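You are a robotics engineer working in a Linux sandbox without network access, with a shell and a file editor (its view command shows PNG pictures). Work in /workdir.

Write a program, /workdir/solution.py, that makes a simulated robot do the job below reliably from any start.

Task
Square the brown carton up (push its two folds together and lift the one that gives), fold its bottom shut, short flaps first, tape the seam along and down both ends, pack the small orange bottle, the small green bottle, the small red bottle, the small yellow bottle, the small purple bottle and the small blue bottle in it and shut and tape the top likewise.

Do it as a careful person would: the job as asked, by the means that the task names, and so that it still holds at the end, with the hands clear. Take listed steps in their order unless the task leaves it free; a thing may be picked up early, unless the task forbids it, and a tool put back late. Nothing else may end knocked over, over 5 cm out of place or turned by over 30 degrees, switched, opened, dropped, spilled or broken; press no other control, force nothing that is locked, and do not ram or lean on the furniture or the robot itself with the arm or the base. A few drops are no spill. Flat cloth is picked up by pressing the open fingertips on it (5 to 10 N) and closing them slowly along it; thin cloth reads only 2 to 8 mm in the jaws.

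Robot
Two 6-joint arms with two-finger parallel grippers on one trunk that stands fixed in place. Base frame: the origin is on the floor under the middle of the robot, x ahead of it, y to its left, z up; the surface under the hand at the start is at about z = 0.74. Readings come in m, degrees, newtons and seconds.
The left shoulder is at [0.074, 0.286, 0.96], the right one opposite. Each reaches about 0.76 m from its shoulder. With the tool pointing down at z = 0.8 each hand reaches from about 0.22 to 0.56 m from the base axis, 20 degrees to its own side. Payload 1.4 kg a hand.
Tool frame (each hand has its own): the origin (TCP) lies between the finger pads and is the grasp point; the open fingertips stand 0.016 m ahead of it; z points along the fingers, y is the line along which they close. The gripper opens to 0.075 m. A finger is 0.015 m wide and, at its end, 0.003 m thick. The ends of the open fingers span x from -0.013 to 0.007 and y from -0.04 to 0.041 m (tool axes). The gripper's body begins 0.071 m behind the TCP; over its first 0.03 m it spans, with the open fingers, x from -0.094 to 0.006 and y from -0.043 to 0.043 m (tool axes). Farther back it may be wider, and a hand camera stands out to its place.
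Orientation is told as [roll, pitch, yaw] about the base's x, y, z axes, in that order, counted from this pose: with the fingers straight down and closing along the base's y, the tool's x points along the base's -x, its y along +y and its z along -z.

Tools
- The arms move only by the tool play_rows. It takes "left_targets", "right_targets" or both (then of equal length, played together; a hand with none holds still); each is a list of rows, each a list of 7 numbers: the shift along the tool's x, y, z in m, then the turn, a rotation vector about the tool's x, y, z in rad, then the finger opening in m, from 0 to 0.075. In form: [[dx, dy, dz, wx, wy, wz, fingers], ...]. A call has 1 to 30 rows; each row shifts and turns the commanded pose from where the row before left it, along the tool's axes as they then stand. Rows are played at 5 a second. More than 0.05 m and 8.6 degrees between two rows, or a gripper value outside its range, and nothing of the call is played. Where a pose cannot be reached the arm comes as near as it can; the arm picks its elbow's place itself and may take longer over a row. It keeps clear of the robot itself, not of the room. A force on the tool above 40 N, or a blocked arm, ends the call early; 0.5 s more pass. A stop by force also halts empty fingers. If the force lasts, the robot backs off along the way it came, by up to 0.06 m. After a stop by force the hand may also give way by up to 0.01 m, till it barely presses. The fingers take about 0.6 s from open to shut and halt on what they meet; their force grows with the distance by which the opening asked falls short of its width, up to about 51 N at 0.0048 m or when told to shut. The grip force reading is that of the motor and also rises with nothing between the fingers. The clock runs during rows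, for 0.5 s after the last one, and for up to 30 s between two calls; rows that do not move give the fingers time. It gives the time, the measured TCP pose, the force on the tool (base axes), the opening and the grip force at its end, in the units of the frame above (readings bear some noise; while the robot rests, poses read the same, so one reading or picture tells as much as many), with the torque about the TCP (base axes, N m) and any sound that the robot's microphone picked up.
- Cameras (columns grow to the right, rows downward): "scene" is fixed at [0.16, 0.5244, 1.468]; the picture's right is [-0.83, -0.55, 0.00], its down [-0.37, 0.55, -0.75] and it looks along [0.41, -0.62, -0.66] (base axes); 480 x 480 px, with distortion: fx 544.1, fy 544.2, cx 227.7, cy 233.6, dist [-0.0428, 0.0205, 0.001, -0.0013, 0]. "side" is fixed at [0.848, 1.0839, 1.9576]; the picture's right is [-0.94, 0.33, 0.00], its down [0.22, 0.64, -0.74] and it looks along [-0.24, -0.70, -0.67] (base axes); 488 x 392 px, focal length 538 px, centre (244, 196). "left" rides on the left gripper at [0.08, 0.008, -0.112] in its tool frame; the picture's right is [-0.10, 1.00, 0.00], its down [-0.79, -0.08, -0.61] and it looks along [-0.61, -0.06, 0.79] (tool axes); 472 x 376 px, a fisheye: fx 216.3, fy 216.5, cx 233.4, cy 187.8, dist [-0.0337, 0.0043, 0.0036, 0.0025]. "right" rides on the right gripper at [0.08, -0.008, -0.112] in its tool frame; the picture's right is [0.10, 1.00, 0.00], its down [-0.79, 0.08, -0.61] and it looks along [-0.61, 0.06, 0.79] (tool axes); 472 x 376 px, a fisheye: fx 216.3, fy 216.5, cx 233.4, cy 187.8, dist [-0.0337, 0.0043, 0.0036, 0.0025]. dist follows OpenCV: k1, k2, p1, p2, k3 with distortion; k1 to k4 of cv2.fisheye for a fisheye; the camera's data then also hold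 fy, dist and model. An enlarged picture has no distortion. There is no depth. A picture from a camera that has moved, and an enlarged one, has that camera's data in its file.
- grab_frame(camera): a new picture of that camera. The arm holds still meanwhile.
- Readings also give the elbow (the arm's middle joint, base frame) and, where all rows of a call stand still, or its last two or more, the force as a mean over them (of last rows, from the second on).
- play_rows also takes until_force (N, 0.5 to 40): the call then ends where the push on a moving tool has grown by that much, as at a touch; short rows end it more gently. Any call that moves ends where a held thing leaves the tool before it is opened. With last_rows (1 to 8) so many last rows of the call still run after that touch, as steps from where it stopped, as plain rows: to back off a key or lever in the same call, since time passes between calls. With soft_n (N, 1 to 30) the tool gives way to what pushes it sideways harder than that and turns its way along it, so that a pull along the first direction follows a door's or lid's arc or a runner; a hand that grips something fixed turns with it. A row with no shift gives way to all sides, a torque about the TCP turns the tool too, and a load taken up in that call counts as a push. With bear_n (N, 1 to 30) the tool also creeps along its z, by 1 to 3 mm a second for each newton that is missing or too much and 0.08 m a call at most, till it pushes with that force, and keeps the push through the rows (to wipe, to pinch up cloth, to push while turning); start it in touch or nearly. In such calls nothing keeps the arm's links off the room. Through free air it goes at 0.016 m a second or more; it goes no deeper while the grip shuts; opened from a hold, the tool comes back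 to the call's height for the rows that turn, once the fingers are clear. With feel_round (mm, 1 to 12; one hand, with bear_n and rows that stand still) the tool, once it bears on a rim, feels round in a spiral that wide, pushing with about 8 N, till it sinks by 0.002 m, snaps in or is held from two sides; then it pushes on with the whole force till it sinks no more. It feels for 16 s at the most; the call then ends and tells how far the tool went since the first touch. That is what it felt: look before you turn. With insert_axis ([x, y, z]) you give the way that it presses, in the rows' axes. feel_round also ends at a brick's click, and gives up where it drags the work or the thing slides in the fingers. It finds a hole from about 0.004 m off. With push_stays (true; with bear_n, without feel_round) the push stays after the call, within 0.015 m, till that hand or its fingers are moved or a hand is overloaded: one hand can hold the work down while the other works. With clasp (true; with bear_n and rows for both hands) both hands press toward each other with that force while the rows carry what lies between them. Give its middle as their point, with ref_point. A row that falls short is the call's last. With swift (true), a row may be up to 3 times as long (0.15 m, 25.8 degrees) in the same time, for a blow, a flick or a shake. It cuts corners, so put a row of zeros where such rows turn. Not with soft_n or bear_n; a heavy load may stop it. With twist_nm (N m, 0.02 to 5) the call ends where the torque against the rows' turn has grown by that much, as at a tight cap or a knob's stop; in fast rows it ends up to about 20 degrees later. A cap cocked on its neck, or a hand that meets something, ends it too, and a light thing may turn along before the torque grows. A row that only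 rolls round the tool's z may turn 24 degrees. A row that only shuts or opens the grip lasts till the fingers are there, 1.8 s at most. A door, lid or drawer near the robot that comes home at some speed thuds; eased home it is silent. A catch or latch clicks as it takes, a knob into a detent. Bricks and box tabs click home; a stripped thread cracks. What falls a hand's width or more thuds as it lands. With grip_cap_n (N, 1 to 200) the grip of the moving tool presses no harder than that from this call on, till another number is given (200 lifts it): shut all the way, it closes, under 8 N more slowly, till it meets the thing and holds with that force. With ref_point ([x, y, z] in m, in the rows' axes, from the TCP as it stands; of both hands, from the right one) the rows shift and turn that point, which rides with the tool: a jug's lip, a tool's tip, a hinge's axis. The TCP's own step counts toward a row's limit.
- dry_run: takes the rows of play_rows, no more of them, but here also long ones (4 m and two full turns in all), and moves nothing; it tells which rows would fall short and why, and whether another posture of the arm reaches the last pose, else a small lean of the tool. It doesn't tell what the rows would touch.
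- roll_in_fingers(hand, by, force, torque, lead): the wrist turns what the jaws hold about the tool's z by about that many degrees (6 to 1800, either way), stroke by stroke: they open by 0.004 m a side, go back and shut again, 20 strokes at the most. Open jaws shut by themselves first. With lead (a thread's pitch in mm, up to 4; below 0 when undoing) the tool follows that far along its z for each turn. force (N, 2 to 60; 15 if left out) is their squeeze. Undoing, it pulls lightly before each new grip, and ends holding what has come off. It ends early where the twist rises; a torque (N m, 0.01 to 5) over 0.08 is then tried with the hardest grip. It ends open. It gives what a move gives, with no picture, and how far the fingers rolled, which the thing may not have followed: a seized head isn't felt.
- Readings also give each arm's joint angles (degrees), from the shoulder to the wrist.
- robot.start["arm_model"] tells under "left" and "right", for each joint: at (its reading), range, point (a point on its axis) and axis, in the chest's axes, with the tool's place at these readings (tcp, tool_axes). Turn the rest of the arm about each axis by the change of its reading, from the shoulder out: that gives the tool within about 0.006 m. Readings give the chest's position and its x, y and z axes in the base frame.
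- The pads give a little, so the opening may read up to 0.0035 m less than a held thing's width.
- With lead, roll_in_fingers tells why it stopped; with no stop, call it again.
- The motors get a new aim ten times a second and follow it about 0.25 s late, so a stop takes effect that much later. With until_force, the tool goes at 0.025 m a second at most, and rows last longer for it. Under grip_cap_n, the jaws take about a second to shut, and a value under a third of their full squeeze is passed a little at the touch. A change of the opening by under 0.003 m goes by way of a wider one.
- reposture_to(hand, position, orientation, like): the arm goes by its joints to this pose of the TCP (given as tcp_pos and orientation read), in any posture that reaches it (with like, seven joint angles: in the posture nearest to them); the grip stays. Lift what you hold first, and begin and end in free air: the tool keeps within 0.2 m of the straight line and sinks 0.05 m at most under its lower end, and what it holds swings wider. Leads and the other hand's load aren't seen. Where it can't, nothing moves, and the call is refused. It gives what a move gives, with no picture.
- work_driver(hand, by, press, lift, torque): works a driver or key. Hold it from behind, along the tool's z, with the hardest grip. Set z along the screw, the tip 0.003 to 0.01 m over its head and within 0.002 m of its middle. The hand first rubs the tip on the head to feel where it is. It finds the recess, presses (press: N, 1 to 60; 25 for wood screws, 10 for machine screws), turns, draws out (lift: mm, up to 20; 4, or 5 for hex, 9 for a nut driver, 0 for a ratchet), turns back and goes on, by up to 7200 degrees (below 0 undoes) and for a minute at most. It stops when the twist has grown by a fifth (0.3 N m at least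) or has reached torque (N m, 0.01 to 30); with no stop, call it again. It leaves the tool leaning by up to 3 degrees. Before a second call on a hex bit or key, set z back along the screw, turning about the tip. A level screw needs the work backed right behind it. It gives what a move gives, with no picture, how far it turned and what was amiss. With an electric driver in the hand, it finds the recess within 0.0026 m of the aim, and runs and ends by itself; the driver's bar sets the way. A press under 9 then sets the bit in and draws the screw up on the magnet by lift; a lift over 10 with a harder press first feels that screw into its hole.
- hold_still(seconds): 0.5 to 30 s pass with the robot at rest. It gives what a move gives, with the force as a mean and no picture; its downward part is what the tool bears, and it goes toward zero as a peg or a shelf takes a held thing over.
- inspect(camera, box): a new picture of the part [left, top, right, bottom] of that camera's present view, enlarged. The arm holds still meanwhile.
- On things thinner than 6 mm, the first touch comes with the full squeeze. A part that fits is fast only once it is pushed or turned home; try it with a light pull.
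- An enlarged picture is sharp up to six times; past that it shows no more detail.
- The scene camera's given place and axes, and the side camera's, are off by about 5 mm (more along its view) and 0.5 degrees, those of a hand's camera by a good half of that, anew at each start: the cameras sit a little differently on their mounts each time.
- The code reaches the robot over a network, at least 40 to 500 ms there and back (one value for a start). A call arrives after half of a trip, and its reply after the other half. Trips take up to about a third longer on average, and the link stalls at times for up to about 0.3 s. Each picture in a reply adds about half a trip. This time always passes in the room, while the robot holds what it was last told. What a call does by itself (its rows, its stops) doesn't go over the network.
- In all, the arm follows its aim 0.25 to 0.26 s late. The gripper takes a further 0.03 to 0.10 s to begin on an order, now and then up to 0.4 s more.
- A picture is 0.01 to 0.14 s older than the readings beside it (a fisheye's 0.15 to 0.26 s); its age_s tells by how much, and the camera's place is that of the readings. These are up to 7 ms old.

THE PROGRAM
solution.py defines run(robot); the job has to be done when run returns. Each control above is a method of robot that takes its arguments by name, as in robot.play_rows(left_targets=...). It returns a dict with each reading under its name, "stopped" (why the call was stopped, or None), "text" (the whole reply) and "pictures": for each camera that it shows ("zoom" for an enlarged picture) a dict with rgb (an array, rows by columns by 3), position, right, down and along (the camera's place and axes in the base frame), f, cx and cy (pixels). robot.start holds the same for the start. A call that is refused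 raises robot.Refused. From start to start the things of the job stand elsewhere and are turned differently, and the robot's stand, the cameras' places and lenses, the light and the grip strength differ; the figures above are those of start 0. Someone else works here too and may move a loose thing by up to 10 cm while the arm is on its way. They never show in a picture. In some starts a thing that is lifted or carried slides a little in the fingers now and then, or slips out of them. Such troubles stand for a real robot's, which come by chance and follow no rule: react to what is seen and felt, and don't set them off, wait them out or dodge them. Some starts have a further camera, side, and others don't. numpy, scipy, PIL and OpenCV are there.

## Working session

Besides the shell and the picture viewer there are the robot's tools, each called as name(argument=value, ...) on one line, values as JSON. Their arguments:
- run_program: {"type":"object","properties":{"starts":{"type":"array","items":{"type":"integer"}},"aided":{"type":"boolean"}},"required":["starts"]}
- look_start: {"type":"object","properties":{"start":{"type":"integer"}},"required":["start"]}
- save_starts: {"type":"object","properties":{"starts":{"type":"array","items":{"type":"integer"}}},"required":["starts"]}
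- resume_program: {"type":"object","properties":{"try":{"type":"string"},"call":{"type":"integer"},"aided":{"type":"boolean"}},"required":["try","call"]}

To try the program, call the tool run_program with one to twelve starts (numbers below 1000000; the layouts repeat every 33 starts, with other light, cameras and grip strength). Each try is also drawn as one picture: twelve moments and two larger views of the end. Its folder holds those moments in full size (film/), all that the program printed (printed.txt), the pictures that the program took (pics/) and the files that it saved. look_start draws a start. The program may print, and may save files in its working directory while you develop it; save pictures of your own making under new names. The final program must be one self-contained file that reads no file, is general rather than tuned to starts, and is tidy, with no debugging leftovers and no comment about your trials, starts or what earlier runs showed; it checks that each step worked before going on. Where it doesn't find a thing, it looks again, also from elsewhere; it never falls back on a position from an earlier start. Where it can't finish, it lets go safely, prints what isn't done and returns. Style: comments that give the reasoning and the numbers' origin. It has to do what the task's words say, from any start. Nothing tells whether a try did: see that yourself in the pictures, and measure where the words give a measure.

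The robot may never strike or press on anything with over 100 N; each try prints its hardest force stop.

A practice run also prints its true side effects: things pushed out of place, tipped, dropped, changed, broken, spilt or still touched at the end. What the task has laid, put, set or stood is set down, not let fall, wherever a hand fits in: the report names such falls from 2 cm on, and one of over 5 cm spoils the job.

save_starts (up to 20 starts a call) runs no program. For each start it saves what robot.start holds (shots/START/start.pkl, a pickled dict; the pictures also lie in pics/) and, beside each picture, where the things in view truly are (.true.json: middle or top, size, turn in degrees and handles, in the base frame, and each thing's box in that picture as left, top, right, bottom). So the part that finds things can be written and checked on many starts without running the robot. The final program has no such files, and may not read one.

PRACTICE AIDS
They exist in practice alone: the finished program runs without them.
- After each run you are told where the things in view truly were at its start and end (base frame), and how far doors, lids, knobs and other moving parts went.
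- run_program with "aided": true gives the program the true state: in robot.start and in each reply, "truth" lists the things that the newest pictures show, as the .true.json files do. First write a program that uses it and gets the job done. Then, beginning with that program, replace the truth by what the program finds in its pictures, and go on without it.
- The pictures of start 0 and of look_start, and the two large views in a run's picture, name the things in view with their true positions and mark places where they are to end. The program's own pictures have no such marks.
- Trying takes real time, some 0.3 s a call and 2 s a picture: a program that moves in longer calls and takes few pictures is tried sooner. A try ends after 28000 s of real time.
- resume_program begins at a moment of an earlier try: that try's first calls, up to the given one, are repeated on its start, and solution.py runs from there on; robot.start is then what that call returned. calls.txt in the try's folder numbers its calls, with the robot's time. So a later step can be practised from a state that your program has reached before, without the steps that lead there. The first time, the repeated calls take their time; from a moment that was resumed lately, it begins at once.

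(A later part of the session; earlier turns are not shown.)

View /workdir/v/scene1.png

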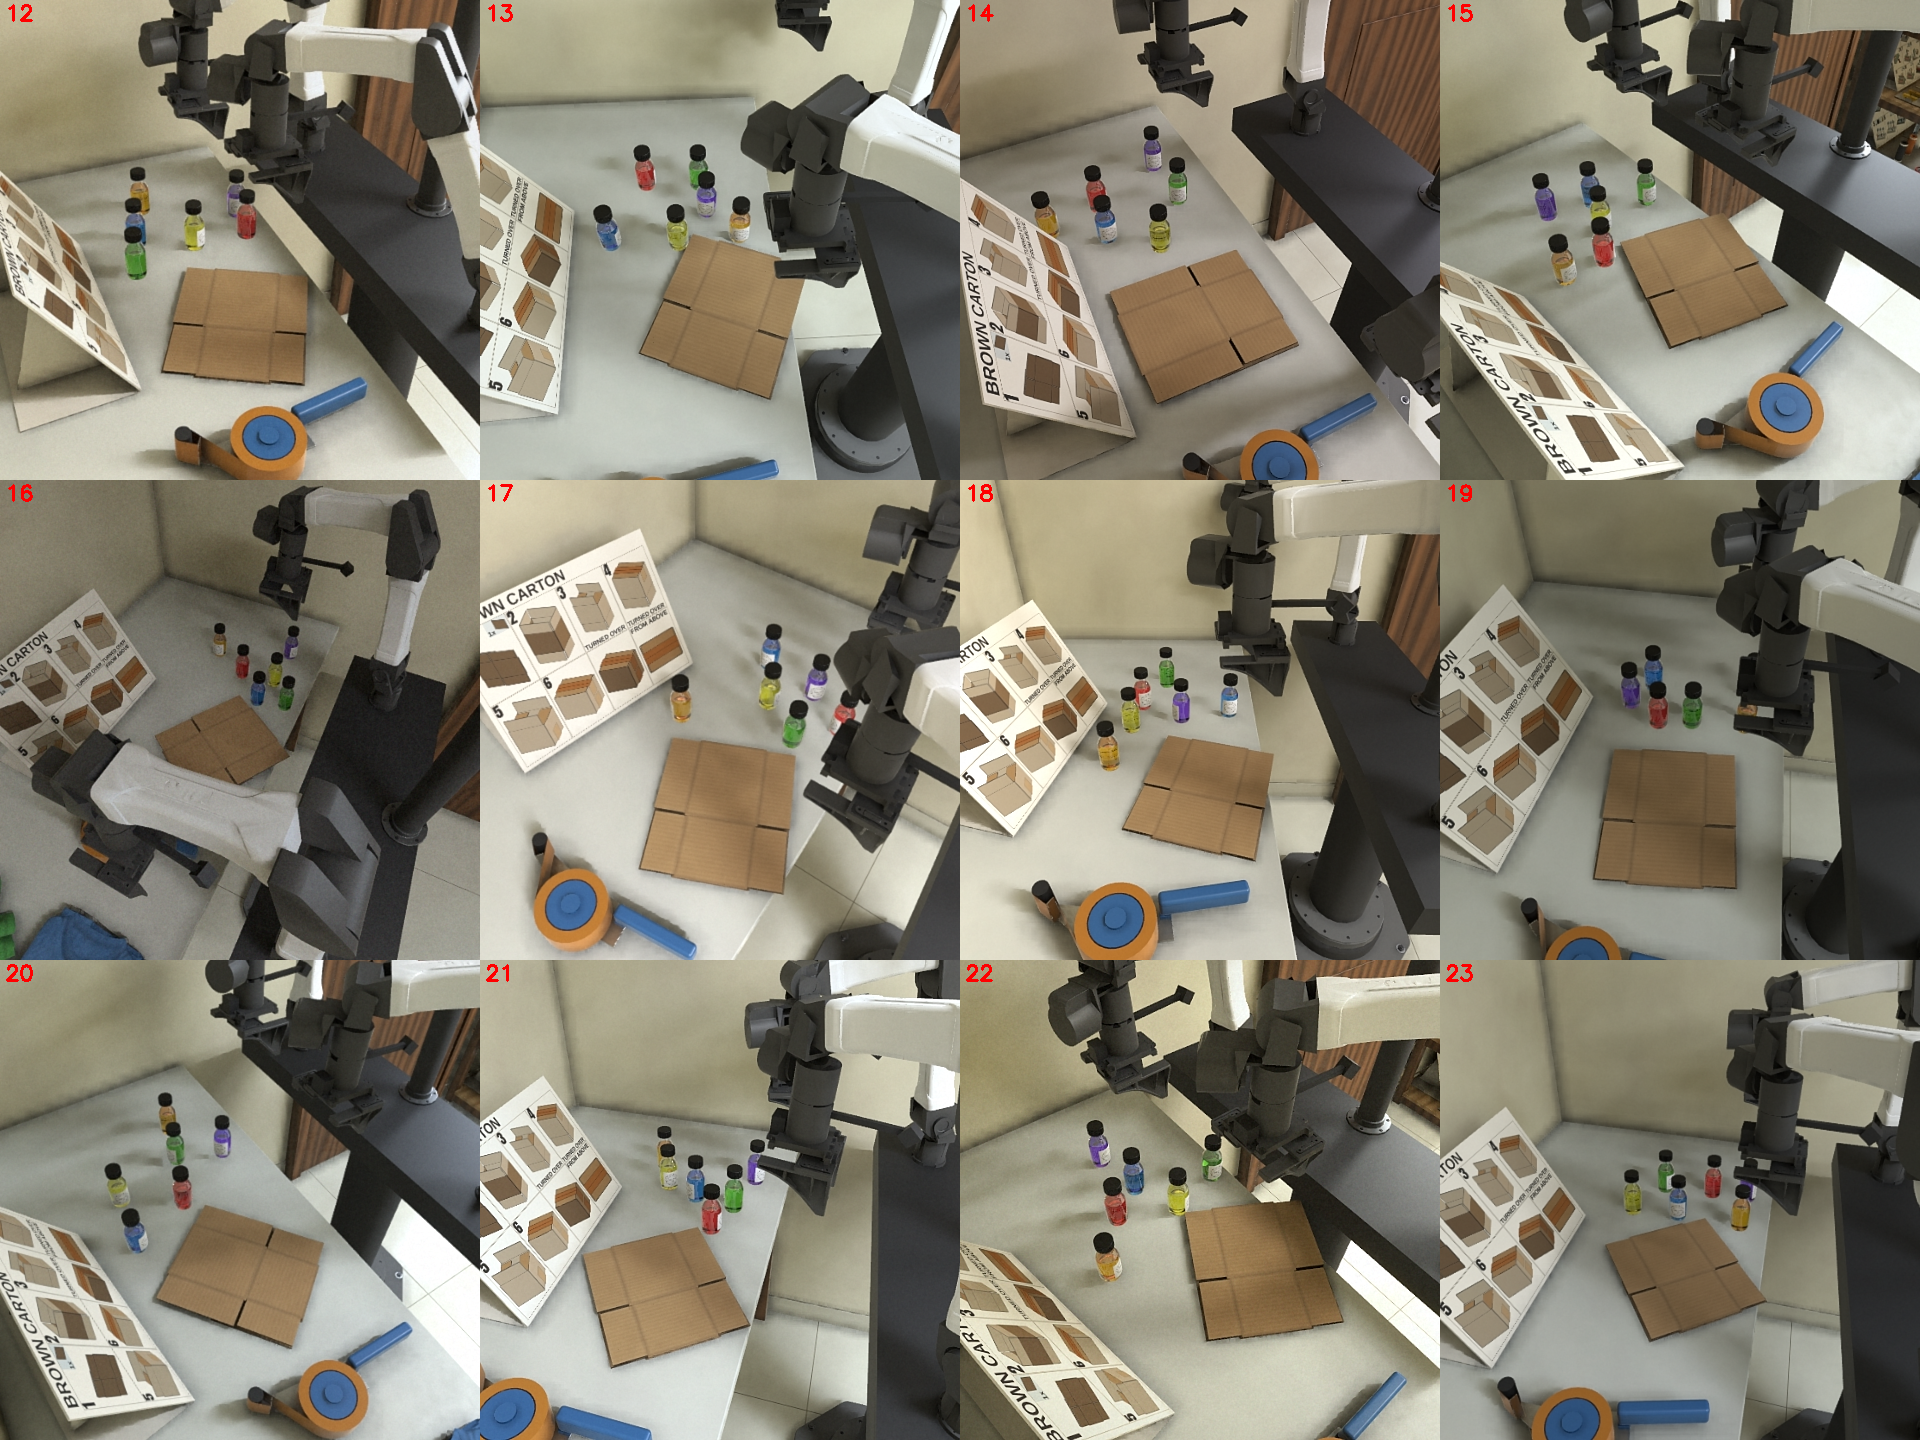

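```bash
cd /workdir; cat > solution.py <<'E'
import numpy as np, cv2, pickle, time, os
def run(robot):
    print(os.getcwd(), [m for m in dir(robot) if not m.startswith('_')])
    for t in robot.start.get('truth',[]): print(t)
    for cam,box in [('side',[0,20,190,210]),('side',[0,90,100,190]),('side',[70,30,170,130]),('side',[90,90,190,190]),('side',[40,120,140,220]),('scene',[160,340,360,480]),('scene',[160,415,240,480]),('scene',[260,365,360,465]),('side',[70,190,170,290]),('scene',[150,210,340,390]),('scene',[170,0,310,120])]:
        t=time.time()
        r=robot.inspect(camera=cam,box=box)
        print(r['text'][:300], r['pictures']['zoom']['rgb'].shape, time.time()-t)
    r=robot.grab_frame(camera='left')
    print(r['text'])
    for t in r.get('truth',[]): print(t)
E
```

```text
(no output)
```

run_program(starts=[3], aided=true)

```text
start 3: the program ran to its end; ended at 2 s after 12 calls; force stops 0; side effects: none; picture: runs/003_start3/film.png
truly, at the start (base frame, m): brown carton middle [0.443, 0.08, 0.742], turned -65.0 degrees; small orange bottle middle [0.549, -0.158, 0.793], turned -54.0 degrees; brown carton inside top [0.392, 0.056, 0.798], turned -65.0 degrees; small green bottle middle [0.452, -0.307, 0.793], turned 34.0 degrees; small red bottle middle [0.367, -0.152, 0.793], turned -164.0 degrees; small yellow bottle middle [0.565, -0.275, 0.793], turned -114.0 degrees; small purple bottle middle [0.635, 0.003, 0.793], turned 58.0 degrees; small blue bottle middle [0.345, -0.218, 0.793], turned 79.0 degrees; brown carton back bottom flap middle [0.407, -0.058, 0.749], turned to 0.0 degrees (shut 90.0, open 0.0); folded blue t-shirt middle [0.445, 0.615, 0.771], turned -179.0 degrees; folded white t-shirt middle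 [0.451, 0.61, 0.75], turned 179.0 degrees; blue tape gun middle [0.522, 0.313, 0.769], turned 7.0 degrees; brown carton back wall middle [0.49, -0.019, 0.749], turned to 178.0 degrees (shut 90.0, open 0.0); brown carton front bottom flap middle [0.361, 0.042, 0.742], turned to 0.0 degrees (shut 90.0, open 0.0); brown carton left bottom flap middle [0.354, 0.066, 0.748], turned to 0.0 degrees (shut 90.0, open 0.0); brown carton left wall middle [0.433, 0.103, 0.748], turned to 2.0 degrees (shut 90.0, open 0.0)
truly, at the end (base frame, m): brown carton middle [0.443, 0.08, 0.742], turned -65.0 degrees; small orange bottle middle [0.549, -0.158, 0.793], turned -54.0 degrees; brown carton inside top [0.392, 0.056, 0.798], turned -65.0 degrees; small green bottle middle [0.452, -0.307, 0.793], turned 34.0 degrees; small red bottle middle [0.367, -0.152, 0.793], turned -164.0 degrees; small yellow bottle middle [0.565, -0.275, 0.793], turned -114.0 degrees; small purple bottle middle [0.635, 0.003, 0.793], turned 58.0 degrees; small blue bottle middle [0.345, -0.218, 0.793], turned 79.0 degrees; brown carton back bottom flap middle [0.407, -0.058, 0.749], turned to 0.0 degrees (shut 90.0, open 0.0); folded blue t-shirt middle [0.445, 0.615, 0.771], turned -179.0 degrees; folded white t-shirt middle [0.451, 0.61, 0.75], turned 179.0 degrees; blue tape gun middle [0.522, 0.313, 0.769], turned 7.0 degrees; brown carton back wall middle [0.49, -0.019, 0.749], turned to 178.0 degrees (shut 90.0, open 0.0); brown carton front bottom flap middle [0.361, 0.042, 0.742], turned to 0.0 degrees (shut 90.0, open 0.0); brown carton left bottom flap middle [0.354, 0.066, 0.748], turned to 0.0 degrees (shut 90.0, open 0.0); brown carton left wall middle [0.433, 0.103, 0.748], turned to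 2.0 degrees (shut 90.0, open 0.0)
truly, parts that move: brown carton back bottom flap turns from 90 (shut) to 0 (open) degrees: 0 at the start, 0 to 0 on the way, 0 at the end; brown carton back wall turns from 90 (shut) to 0 (open) degrees: 178 at the start, 178 to 178 on the way, 178 at the end; brown carton front bottom flap turns from 90 (shut) to 0 (open) degrees: 0 at the start, 0 to 0 on the way, 0 at the end; brown carton left bottom flap turns from 90 (shut) to 0 (open) degrees: 0 at the start, 0 to 0 on the way, 0 at the end; brown carton left wall turns from 90 (shut) to 0 (open) degrees: 2 at the start, 2 to 2 on the way, 2 at the end
entre': [0.549, -0.158, 0.793], 'size': [0.042, 0.042, 0.107], 'yaw': -54.0, 'tilt': 0, 'foot_top_z': [0.74, 0.847]}
{'name': 'brown carton inside', 'top': [0.392, 0.056, 0.798], 'size': [0.148, 0.098], 'yaw': -65.0}
{'name': 'small green bottle', 'centre': [0.452, -0.307, 0.793], 'size': [0.042, 0.042, 0.107], 'yaw': 34.0, 'tilt': 0, 'foot_top_z': [0.74, 0.847]}
{'name': 'small red bottle', 'centre': [0.367, -0.152, 0.793], 'size': [0.042, 0.042, 0.107], 'yaw': -164.0, 'tilt': 0, 'foot_top_z': [0.74, 0.847]}
{'name': 'small yellow bottle', 'centre': [0.565, -0.275, 0.793], 'size': [0.042, 0.042, 0.107], 'yaw': -114.0, 'tilt': 0, 'foot_top_z': [0.74, 0.847]}
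{'name': 'small purple bottle', 'centre': [0.635, 0.003, 0.793], 'size': [0.042, 0.042, 0.107], 'yaw': 58.0, 'tilt': 0, 'foot_top_z': [0.74, 0.847]}
{'name': 'small blue bottle', 'centre': [0.345, -0.218, 0.793], 'size': [0.042, 0.042, 0.107], 'yaw': 79.0, 'tilt': 0, 'foot_top_z': [0.74, 0.847]}
{'name': 'brown carton back bottom flap', 'centre': [0.407, -0.058, 0.749], 'handles': [[0.4, -0.089, 0.749]], 'moves': 'turns', 'axis': [0.42, -0.91, 0.0], 'pivot': [0.433, -0.046, 0.749], 'now': 0.0, 'shut_open': [90.0, 0.0]}
{'name': 'folded blue t-shirt', 'centre': [0.445, 0.615, 0.771], 'size': [0.215, 0.244, 0.021], 'yaw': -179.0, 'tilt': 0, 'foot_top_z': [0.761, 0.781]}
{'name': 'folded white t-shirt', 'centre': [0.451, 0.61, 0.75], 'size': [0.215, 0.244, 0.021], 'yaw': 179.0, 'tilt': 0, 'foot_top_z': [0.74, 0.761]}
{'name': 'blue tape gun', 'centre': [0.522, 0.313, 0.769], 'size': [0.307, 0.125, 0.058], 'yaw': 7.0, 'tilt': 0, 'foot_top_z': [0.74, 0.798], 'handles': [[0.432, 0.284, 0.769]]}
{'name': 'brown carton back wall', 'centre': [0.49, -0.019, 0.749], 'moves': 'turns', 'axis': [-0.91, -0.42, 0.0], 'pivot': [0.523, -0.092, 0.748], 'now': 178.0, 'shut_open': [90.0, 0.0]}
{'name': 'brown carton front bottom flap', 'centre': [0.361, 0.042, 0.742], 'handles': [[0.332, 0.057, 0.742]], 'moves': 'turns', 'axis': [-0.42, 0.91, 0.0], 'pivot': [0.386, 0.054, 0.742], 'now': 0.0, 'shut_open': [90.0, 0.0]}
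{'name': 'brown carton left bottom flap', 'centre': [0.354, 0.066, 0.748], 'handles': [[0.343, 0.042, 0.748]], 'moves': 'turns', 'axis': [0.42, -0.91, 0.03], 'pivot': [0.379, 0.078, 0.748], 'now': 0.0, 'shut_open': [90.0, 0.0]}
{'name': 'brown carton left wall', 'centre': [0.433, 0.103, 0.748], 'moves': 'turns', 'axis': [-0.91, -0.42, 0.0], 'pivot': [0.456, 0.053, 0.748], 'now': 2.0, 'shut_open': [90.0, 0.0]}
```

```bash
cd /workdir; ls -R runs/003_start3; cat runs/003_start3/calls.txt; grep -v "^{" runs/003_start3/printed.txt | head -80
```

```text
runs/003_start3:
calls.txt
film
film.png
pics
printed.txt
solution.py

runs/003_start3/film:
00_0s.png
01_0s.png
02_0s.png
03_0s.png
04_0s.png
05_0s.png
06_2s.png
07_2s.png
08_2s.png
09_2s.png
10_2s.png
11_2s.png

runs/003_start3/pics:
000_left.json
000_left.png
000_right.json
000_right.png
000_scene.json
000_scene.png
000_side.json
000_side.png
001_zoom.json
001_zoom.png
002_zoom.json
002_zoom.png
003_zoom.json
003_zoom.png
004_zoom.json
004_zoom.png
005_zoom.json
005_zoom.png
006_zoom.json
006_zoom.png
007_zoom.json
007_zoom.png
008_zoom.json
008_zoom.png
009_zoom.json
009_zoom.png
010_zoom.json
010_zoom.png
011_zoom.json
011_zoom.png
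012_left.json
012_left.png
1 0.1 s inspect
2 0.3 s inspect
3 0.5 s inspect
4 0.7 s inspect
5 0.9 s inspect
6 1.1 s inspect
7 1.2 s inspect
8 1.4 s inspect
9 1.6 s inspect
10 1.8 s inspect
11 2.0 s inspect
12 2.2 s grab_frame
/workdir/runs/003_start3 ['Refused', 'start']
2.06 times; it has an f, cx and cy of its own (392, 488, 3) 0.8178346157073975
3.92 times; it has an f, cx and cy of its own (392, 488, 3) 0.5222313404083252
3.92 times; it has an f, cx and cy of its own (392, 488, 3) 0.5704855918884277
3.92 times; it has an f, cx and cy of its own (392, 488, 3) 0.5778017044067383
3.92 times; it has an f, cx and cy of its own (392, 488, 3) 0.5082175731658936
2.38 times; it has an f, cx and cy of its own (480, 480, 3) 0.7674331665039062
5.95 times; it has an f, cx and cy of its own (480, 480, 3) 0.8063662052154541
4.72 times; it has an f, cx and cy of its own (480, 480, 3) 0.8001723289489746
3.92 times; it has an f, cx and cy of its own (392, 488, 3) 0.536139726638794
2.51 times; it has an f, cx and cy of its own (480, 480, 3) 0.7790594100952148
3.40 times; it has an f, cx and cy of its own (480, 480, 3) 0.779348611831665
taken
```

```bash
cd /workdir; mkdir -p tools; cat > tools/mont.py <<'E'
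#!/usr/bin/env python3
# usage: mont.py out cols width files...
import sys,cv2,numpy as np,os
out,cols,w=sys.argv[1],int(sys.argv[2]),int(sys.argv[3])
ims=[]
for f in sys.argv[4:]:
    im=cv2.imread(f)
    if im is None: continue
    im=cv2.resize(im,(w,int(im.shape[0]*w/im.shape[1])),interpolation=cv2.INTER_CUBIC if w>im.shape[1] else cv2.INTER_AREA)
    lab=os.path.basename(f)[:-4]
    cv2.putText(im,lab,(4,14),0,0.5,(0,0,0),3);cv2.putText(im,lab,(4,14),0,0.5,(0,255,255),1); ims.append(im)
h=max(i.shape[0] for i in ims)
ims=[np.pad(i,((0,h-i.shape[0]),(0,0),(0,0))) for i in ims]
while len(ims)%cols: ims.append(ims[0]*0)
cv2.imwrite(out,np.vstack([np.hstack(ims[i:i+cols]) for i in range(0,len(ims),cols)]))
E
chmod +x tools/mont.py; tools/mont.py v/a.png 3 640 runs/003_start3/pics/00[1-5]_zoom.png runs/003_start3/pics/010_zoom.png;  tools/mont.py v/b.png 3 640 runs/003_start3/pics/00[6-9]_zoom.png runs/003_start3/pics/011_zoom.png runs/003_start3/pics/012_left.png
```

```text
(no output)
```

View /workdir/v/a.png

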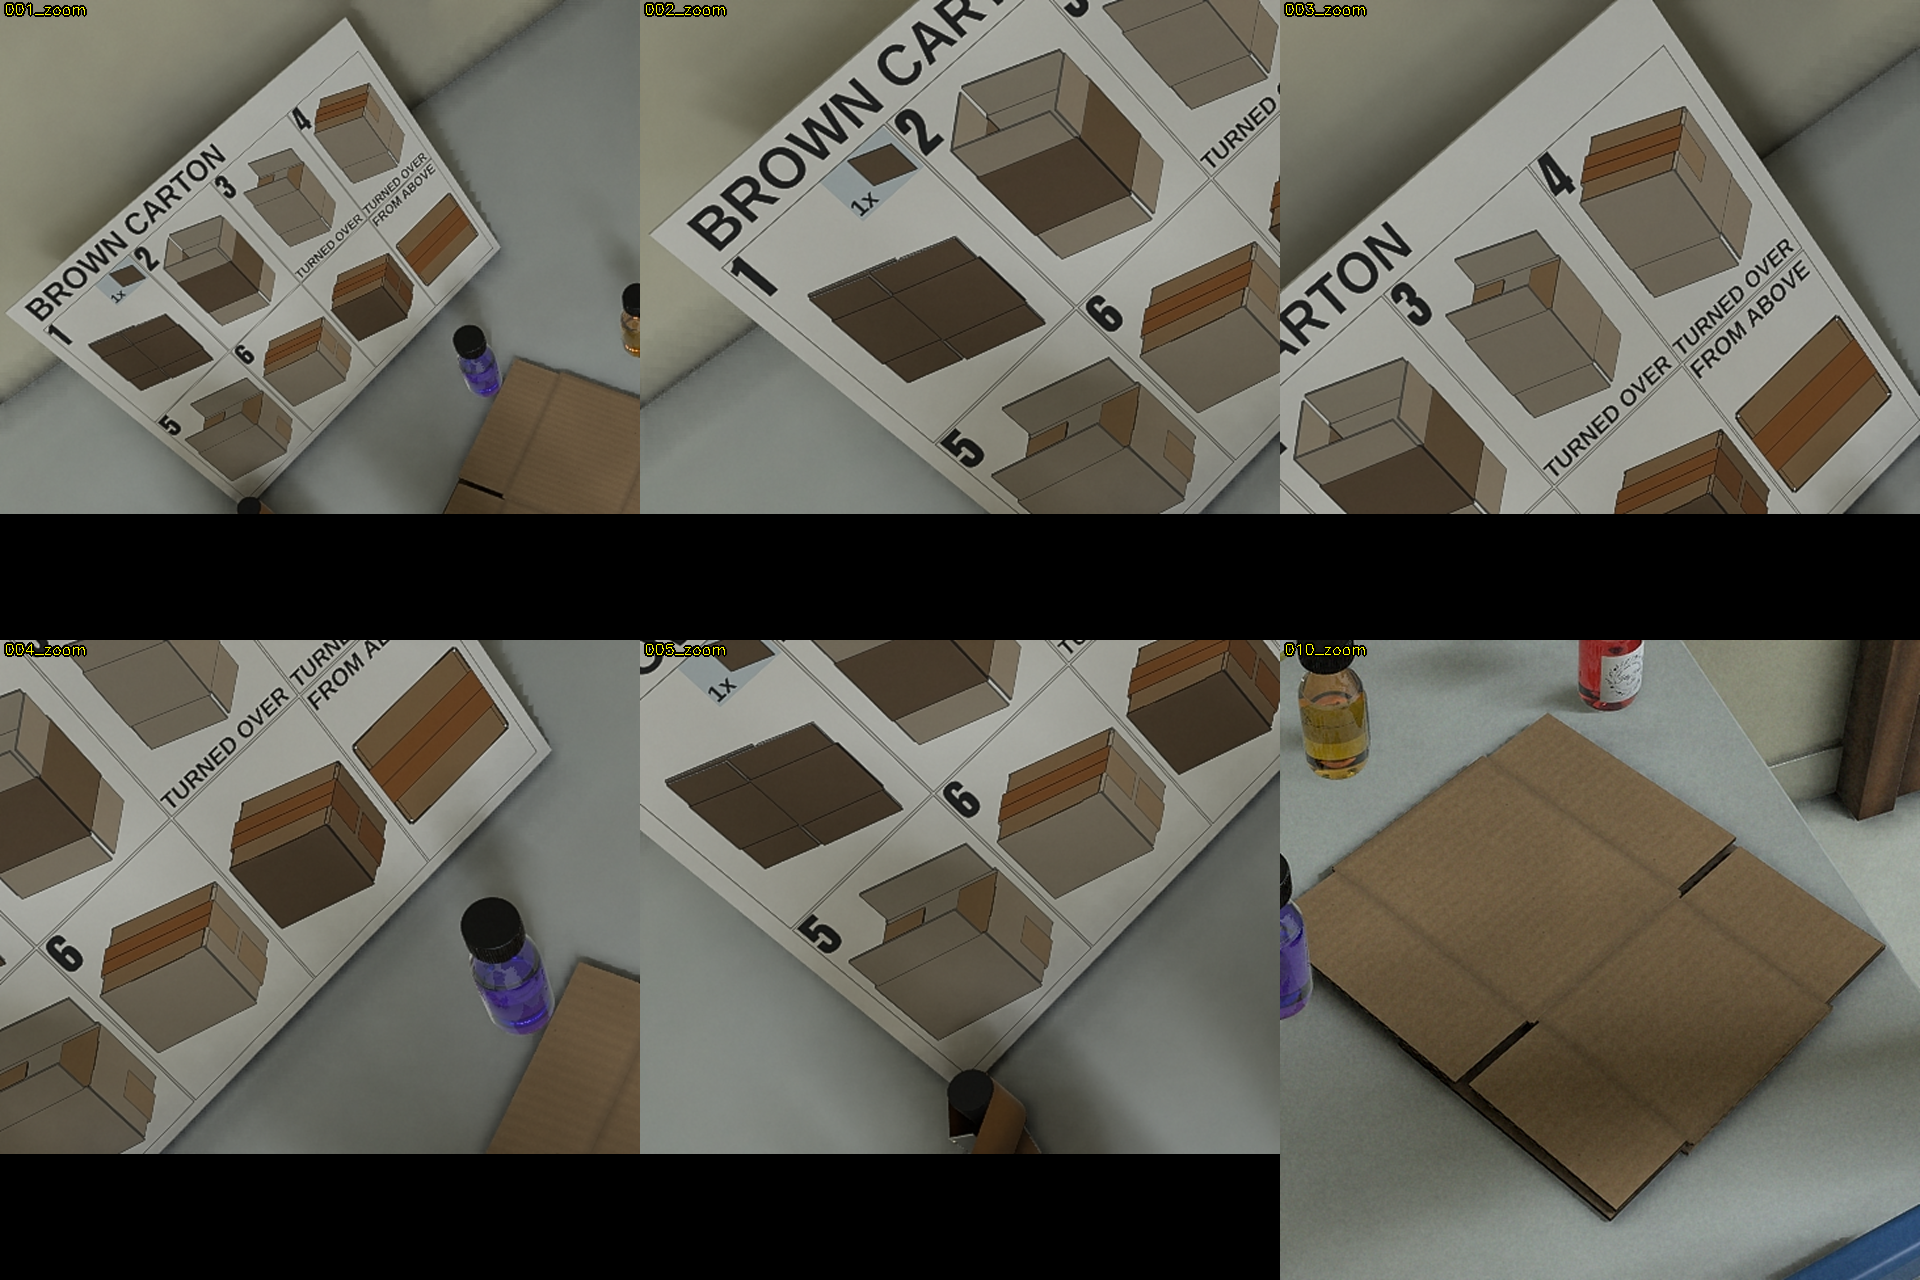

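View /workdir/v/b.png

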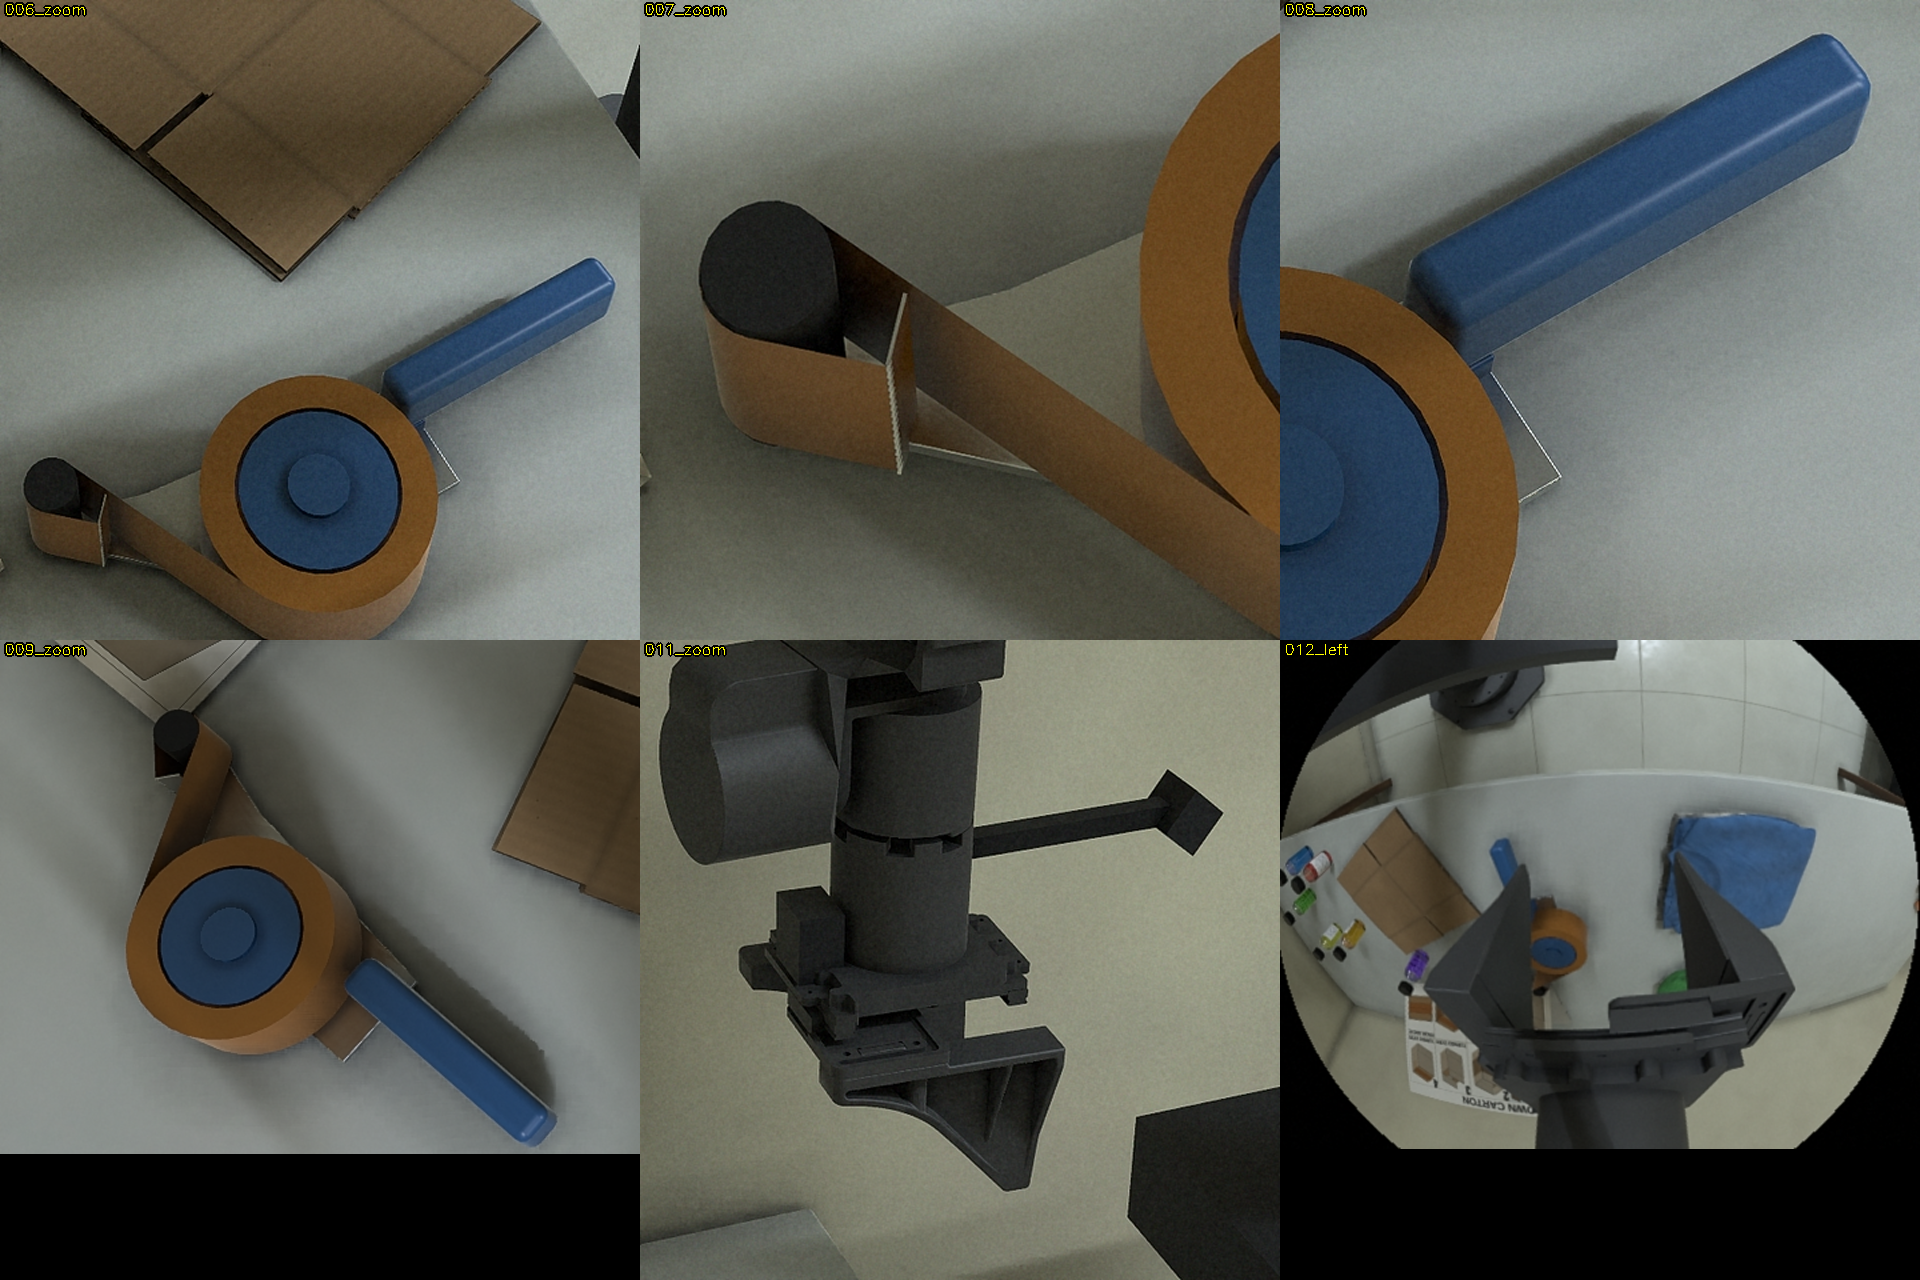

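View /workdir/runs/003_start3/film.png

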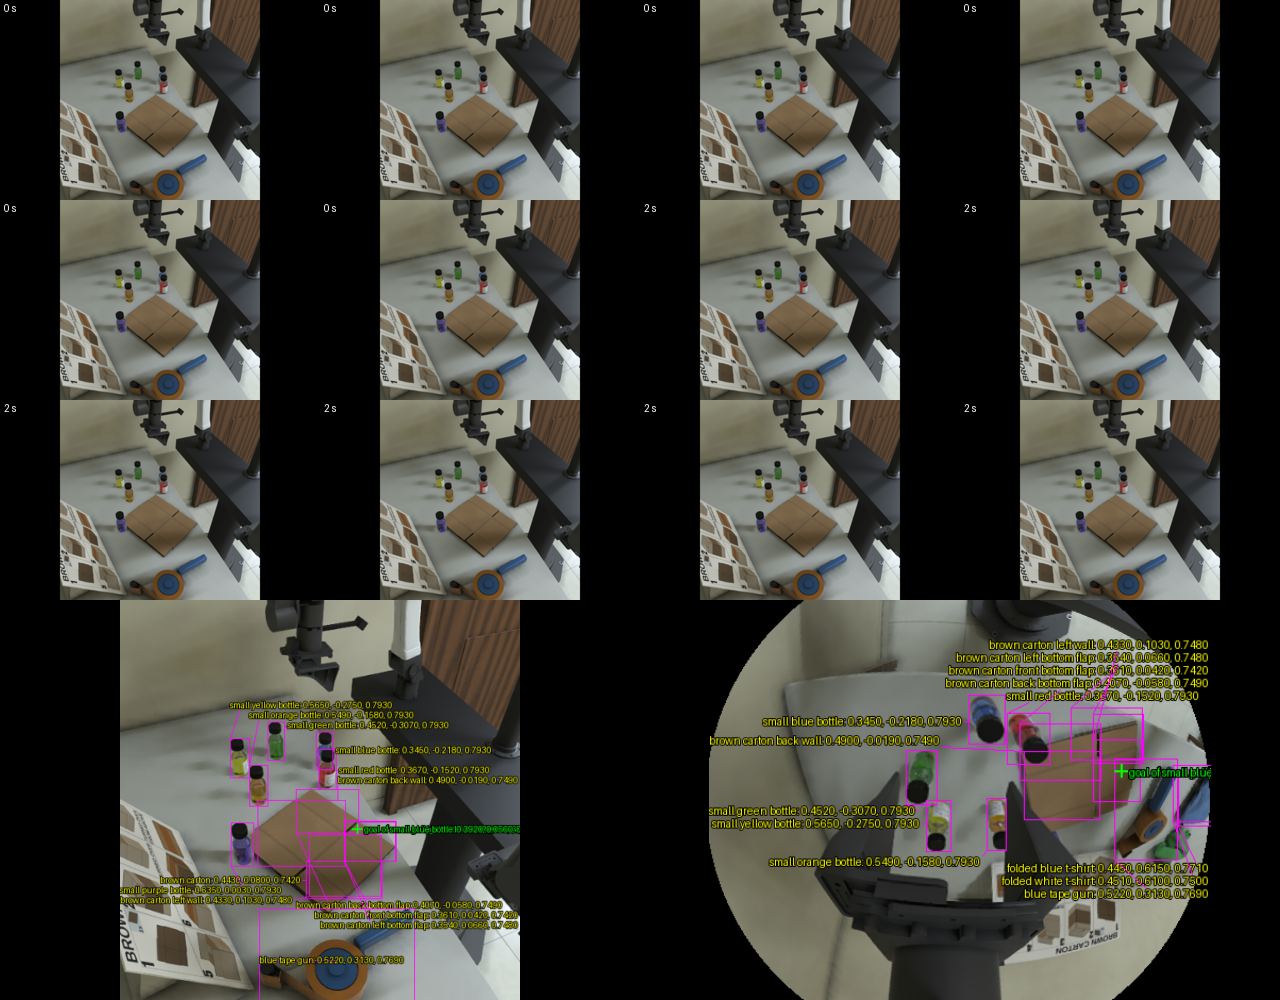

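```bash
cd /workdir; mkdir -p src; cat > tools/cam.py <<'E'
import json,cv2,numpy as np
def load(p):
    c=json.load(open(p[:-4]+'.json')); c={k:(np.array(v) if isinstance(v,list) else v) for k,v in c.items()}
    c['rgb']=cv2.imread(p)[:,:,::-1].copy(); return c
def project(c,P):
    P=np.asarray(P,float); d=P-c['position']
    x,y,z=d@c['right'],d@c['down'],d@c['along']
    m=c.get('model')
    if m=='fisheye':
        r=np.hypot(x,y); th=np.arctan2(r,z); k=c['dist']
        s=th*(1+k[0]*th**2+k[1]*th**4+k[2]*th**6+k[3]*th**8)/np.maximum(r,1e-9); a,b=x*s,y*s
    else:
        a,b=x/z,y/z
        if m=='radial':
            k1,k2,p1,p2,k3=c['dist']; r2=a*a+b*b; s=1+k1*r2+k2*r2**2+k3*r2**3
            a,b=a*s+2*p1*a*b+p2*(r2+2*a*a), b*s+p1*(r2+2*b*b)+2*p2*a*b
    return np.stack([c['f']*a+c['cx'],c.get('fy',c['f'])*b+c['cy']],-1)
def rect(c,o,u,v,ur,vr,res,grid=0.01):
    U,V=np.meshgrid(np.arange(ur[0],ur[1],res),np.arange(vr[1],vr[0],-res))
    P=np.array(o)+U[...,None]*np.array(u)+V[...,None]*np.array(v)
    q=project(c,P).astype(np.float32)-0.5
    im=cv2.remap(c['rgb'][:,:,::-1].copy(),q[...,0],q[...,1],cv2.INTER_CUBIC)
    if grid:
        ov=im.copy()
        for a in np.arange(np.ceil(ur[0]/grid),ur[1]/grid):
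            x=int(round((a*grid-ur[0])/res)); cv2.line(ov,(x,0),(x,9999),(255,255,0),1); cv2.putText(im,'%d'%round(a*grid*1000),(x+1,12),0,0.4,(0,255,255),1)
        for a in np.arange(np.ceil(vr[0]/grid),vr[1]/grid):
            y=int(round((vr[1]-a*grid)/res)); cv2.line(ov,(0,y),(9999,y),(255,255,0),1); cv2.putText(im,'%d'%round(a*grid*1000),(1,y-1),0,0.4,(0,255,255),1)
        im=cv2.addWeighted(im,0.8,ov,0.2,0)
    return im
E
python3 -c "
import sys; sys.path.insert(0,'tools')
from cam import *
c=load('runs/003_start3/pics/006_zoom.png'); print({k:v for k,v in c.items() if k!='rgb'})
c2=load('runs/003_start3/pics/009_zoom.png')
a=np.radians(7); u=[np.cos(a),np.sin(a),0]; v=[-np.sin(a),np.cos(a),0]
cv2.imwrite('v/a.png',np.vstack([rect(k,[0.522,0.313,0.794],u,v,(-0.18,0.18),(-0.08,0.08),0.00022) for k in (c,c2)]))
"
cat > solution.py <<'E'
import numpy as np, cv2, pickle, time, os
def run(robot):
    def show(r):
        print(r['time_s'],r['stopped'],r['right_tcp_pos'],r['right_orientation'],r['right_ft_force'],r['right_joint angles'],list(r['pictures']),'truth' in r, round(time.time()-t0,2))
    t0=time.time()
    show(robot.start)
    r=robot.play_rows(right_targets=[[0,0,0,0,0,0,0.075]]); print(r['text']); print(r.keys()); show(r)
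    for d in ([0,0,-.01],[0,0,.01],[-.01,0,0],[.01,0,0],[0,.01,0],[0,-.01,0]):
        r=robot.play_rows(right_targets=[d+[0,0,0,0.075]]*10); show(r)
        r=robot.play_rows(right_targets=[[0,0,0,0,0,0,0.075]]*3); show(r)
    for i in range(8):
        r=robot.play_rows(right_targets=[[0,0.001,0,0,0,0,0.075]]); show(r)
    for i in range(8):
        r=robot.play_rows(right_targets=[[0,0,-0.001,0,0,0,0.075]]); show(r)
    r=robot.hold_still(seconds=20); show(r); print(r['text'])
    r=robot.dry_run(right_targets=[[-0.5,0,0,0,0,0,0.075]]); print(r)
    r=robot.play_rows(right_targets=[[0,0,-0.04,0,0,0,0.075]]*5); show(r); print(r['text'])
    r=robot.play_rows(right_targets=[[0,0,0.01,0,0,0,0.075]]*5); show(r); print(r['text'])
    r=robot.reposture_to(hand='right',position=[0.35,-0.3,1.05],orientation=[0,-45,0]); show(r); print(r['text'])
    print('\n'*3+' '*3000)
E
```

```text
{'position': array([0.723 , 0.5992, 1.5372]), 'right': array([-0.9289,  0.3703,  0.    ]), 'down': array([ 0.2635,  0.661 , -0.7026]), 'along': array([-0.2602, -0.6527, -0.7116]), 'f': 1241.5, 'cx': 161.7, 'cy': -132.3, 'age_s': 0.11}
```

View /workdir/v/a.png

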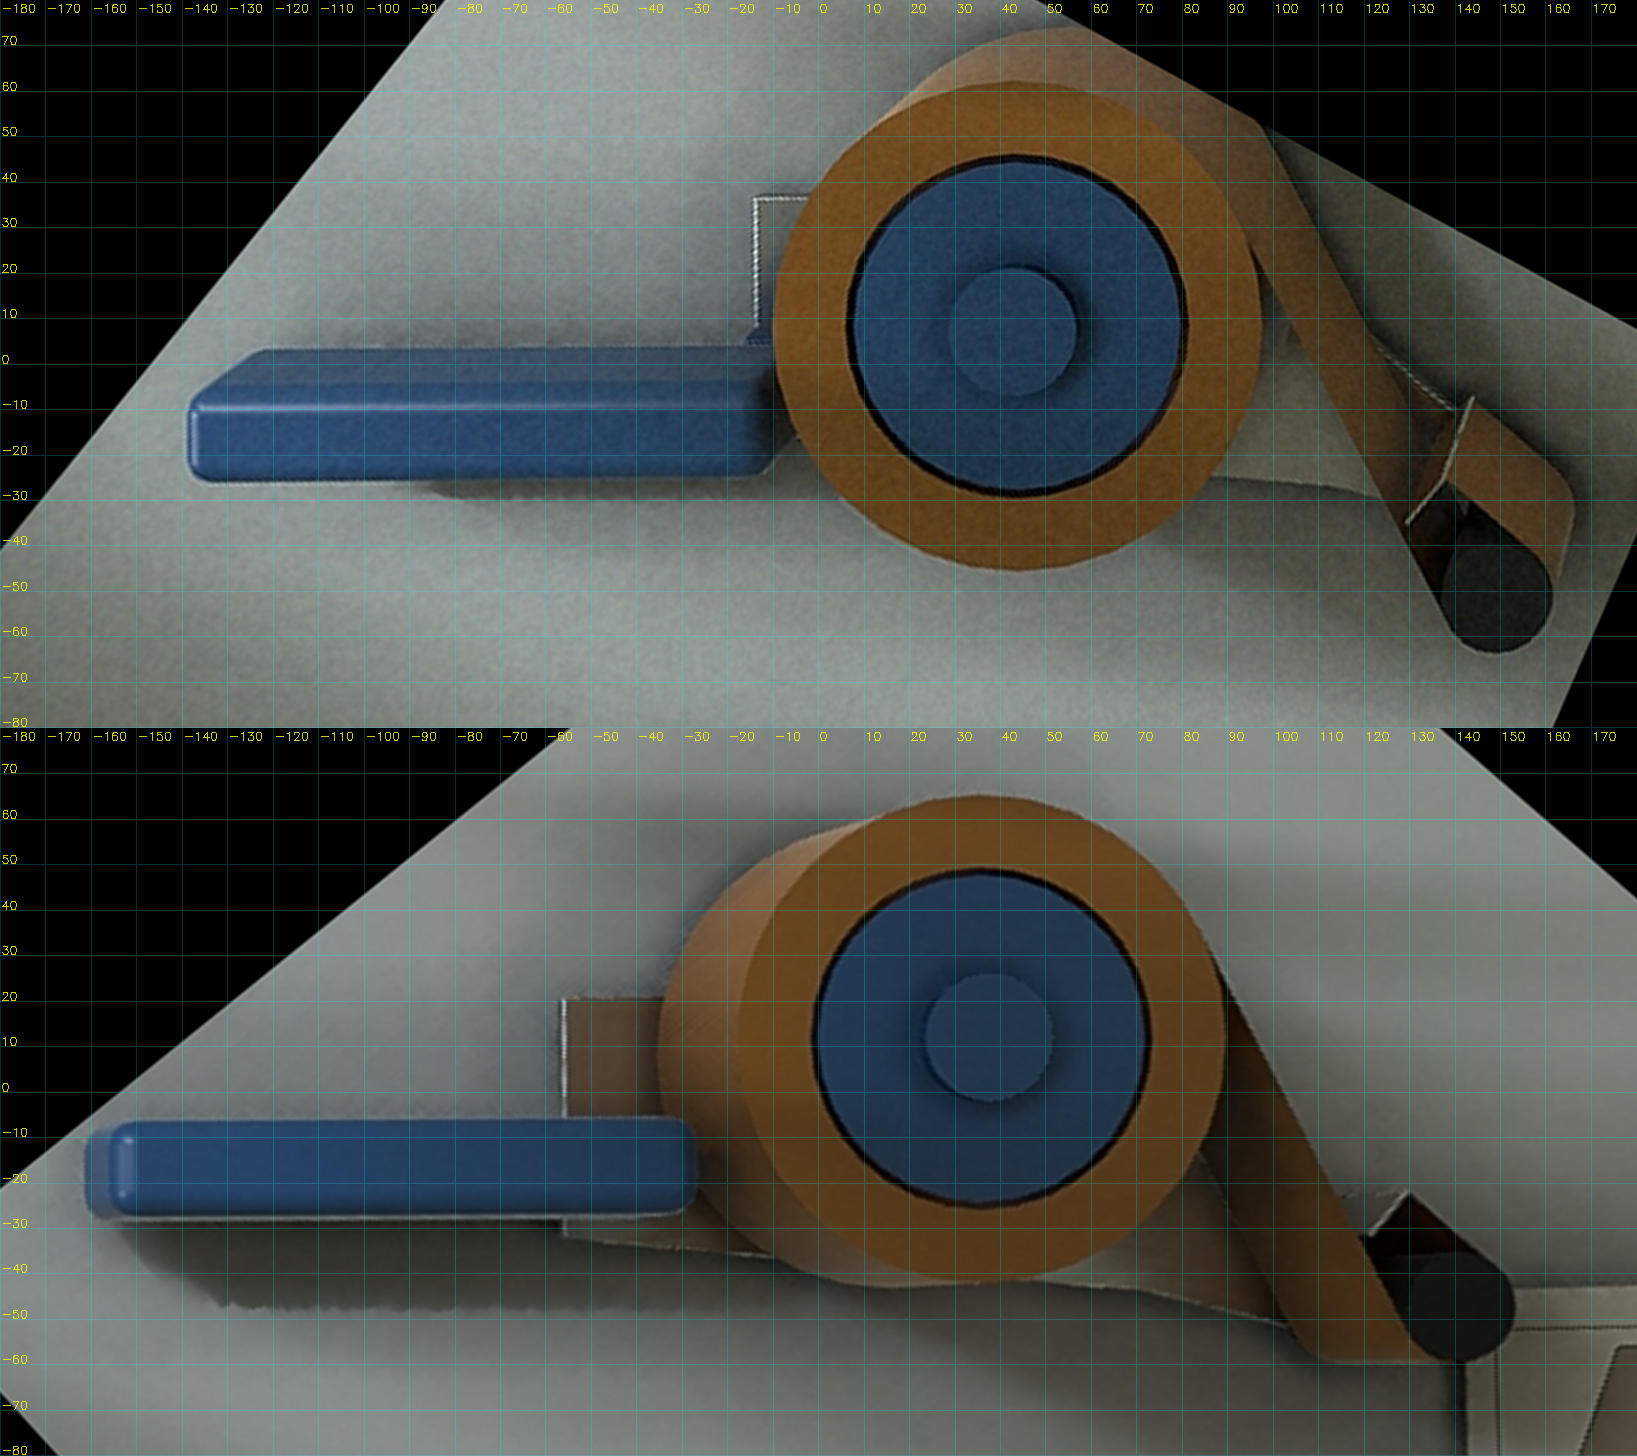

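run_program(starts=[3], aided=true)

```text
start 3: the program ran to its end; ended at 61 s after 34 calls; force stops 0; side effects: none; picture: runs/004_start3/film.png
truly, at the start (base frame, m): brown carton middle [0.443, 0.08, 0.742], turned -65.0 degrees; small orange bottle middle [0.549, -0.158, 0.793], turned -54.0 degrees; brown carton inside top [0.392, 0.056, 0.798], turned -65.0 degrees; small green bottle middle [0.452, -0.307, 0.793], turned 34.0 degrees; small red bottle middle [0.367, -0.152, 0.793], turned -164.0 degrees; small yellow bottle middle [0.565, -0.275, 0.793], turned -114.0 degrees; small purple bottle middle [0.635, 0.003, 0.793], turned 58.0 degrees; small blue bottle middle [0.345, -0.218, 0.793], turned 79.0 degrees; brown carton back bottom flap middle [0.407, -0.058, 0.749], turned to 0.0 degrees (shut 90.0, open 0.0); folded blue t-shirt middle [0.445, 0.615, 0.771], turned -179.0 degrees; folded white t-shirt middle [0.451, 0.61, 0.75], turned 179.0 degrees; blue tape gun middle [0.522, 0.313, 0.769], turned 7.0 degrees; brown carton back wall middle [0.49, -0.019, 0.749], turned to 178.0 degrees (shut 90.0, open 0.0); brown carton front bottom flap middle [0.361, 0.042, 0.742], turned to 0.0 degrees (shut 90.0, open 0.0); brown carton left bottom flap middle [0.354, 0.066, 0.748], turned to 0.0 degrees (shut 90.0, open 0.0); brown carton left wall middle [0.433, 0.103, 0.748], turned to 2.0 degrees (shut 90.0, open 0.0)
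truly, at the end (base frame, m): brown carton middle [0.443, 0.08, 0.742], turned -65.0 degrees; small orange bottle middle [0.549, -0.158, 0.793], turned -54.0 degrees; brown carton inside top [0.392, 0.056, 0.798], turned -65.0 degrees; small green bottle middle [0.452, -0.307, 0.793], turned 34.0 degrees; small red bottle middle [0.367, -0.152, 0.793], turned -164.0 degrees; small yellow bottle middle [0.565, -0.275, 0.793], turned -114.0 degrees; small purple bottle middle [0.635, 0.003, 0.793], turned 58.0 degrees; small blue bottle middle [0.345, -0.218, 0.793], turned 79.0 degrees; folded blue t-shirt middle [0.445, 0.615, 0.771], turned -179.0 degrees; folded white t-shirt middle [0.451, 0.61, 0.75], turned 179.0 degrees; blue tape gun middle [0.522, 0.313, 0.769], turned 7.0 degrees; brown carton right bottom flap middle [0.421, -0.079, 0.744], turned to -0.0 degrees (shut 90.0, open 0.0); brown carton back bottom flap middle [0.407, -0.058, 0.749], turned to 0.0 degrees (shut 90.0, open 0.0); brown carton left wall middle [0.433, 0.103, 0.748], turned to 2.0 degrees (shut 90.0, open 0.0); brown carton left top flap middle [0.511, 0.14, 0.748], turned to 0.0 degrees (shut 90.0, open 0.0); brown carton left bottom flap middle [0.354, 0.066, 0.748], turned to 0.0 degrees (shut 90.0, open 0.0)
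truly, parts that move: brown carton back bottom flap turns from 90 (shut) to 0 (open) degrees: 0 at the start, 0 to 0 on the way, 0 at the end; brown carton back wall turns from 90 (shut) to 0 (open) degrees: 178 at the start, 178 to 178 on the way, 178 at the end; brown carton front bottom flap turns from 90 (shut) to 0 (open) degrees: 0 at the start, 0 to 0 on the way, 0 at the end; brown carton left bottom flap turns from 90 (shut) to 0 (open) degrees: 0 at the start, 0 to 0 on the way, 0 at the end; brown carton left wall turns from 90 (shut) to 0 (open) degrees: 2 at the start, 2 to 2 on the way, 2 at the end; brown carton left top flap turns from 90 (shut) to 0 (open) degrees: 0 at the start, 0 to 0 on the way, 0 at the end; brown carton back top flap turns from 90 (shut) to 0 (open) degrees: 0 at the start, 0 to 0 on the way, 0 at the end; brown carton right bottom flap turns from 90 (shut) to 0 (open) degrees: -0 at the start, -0 to -0 on the way, -0 at the end
```

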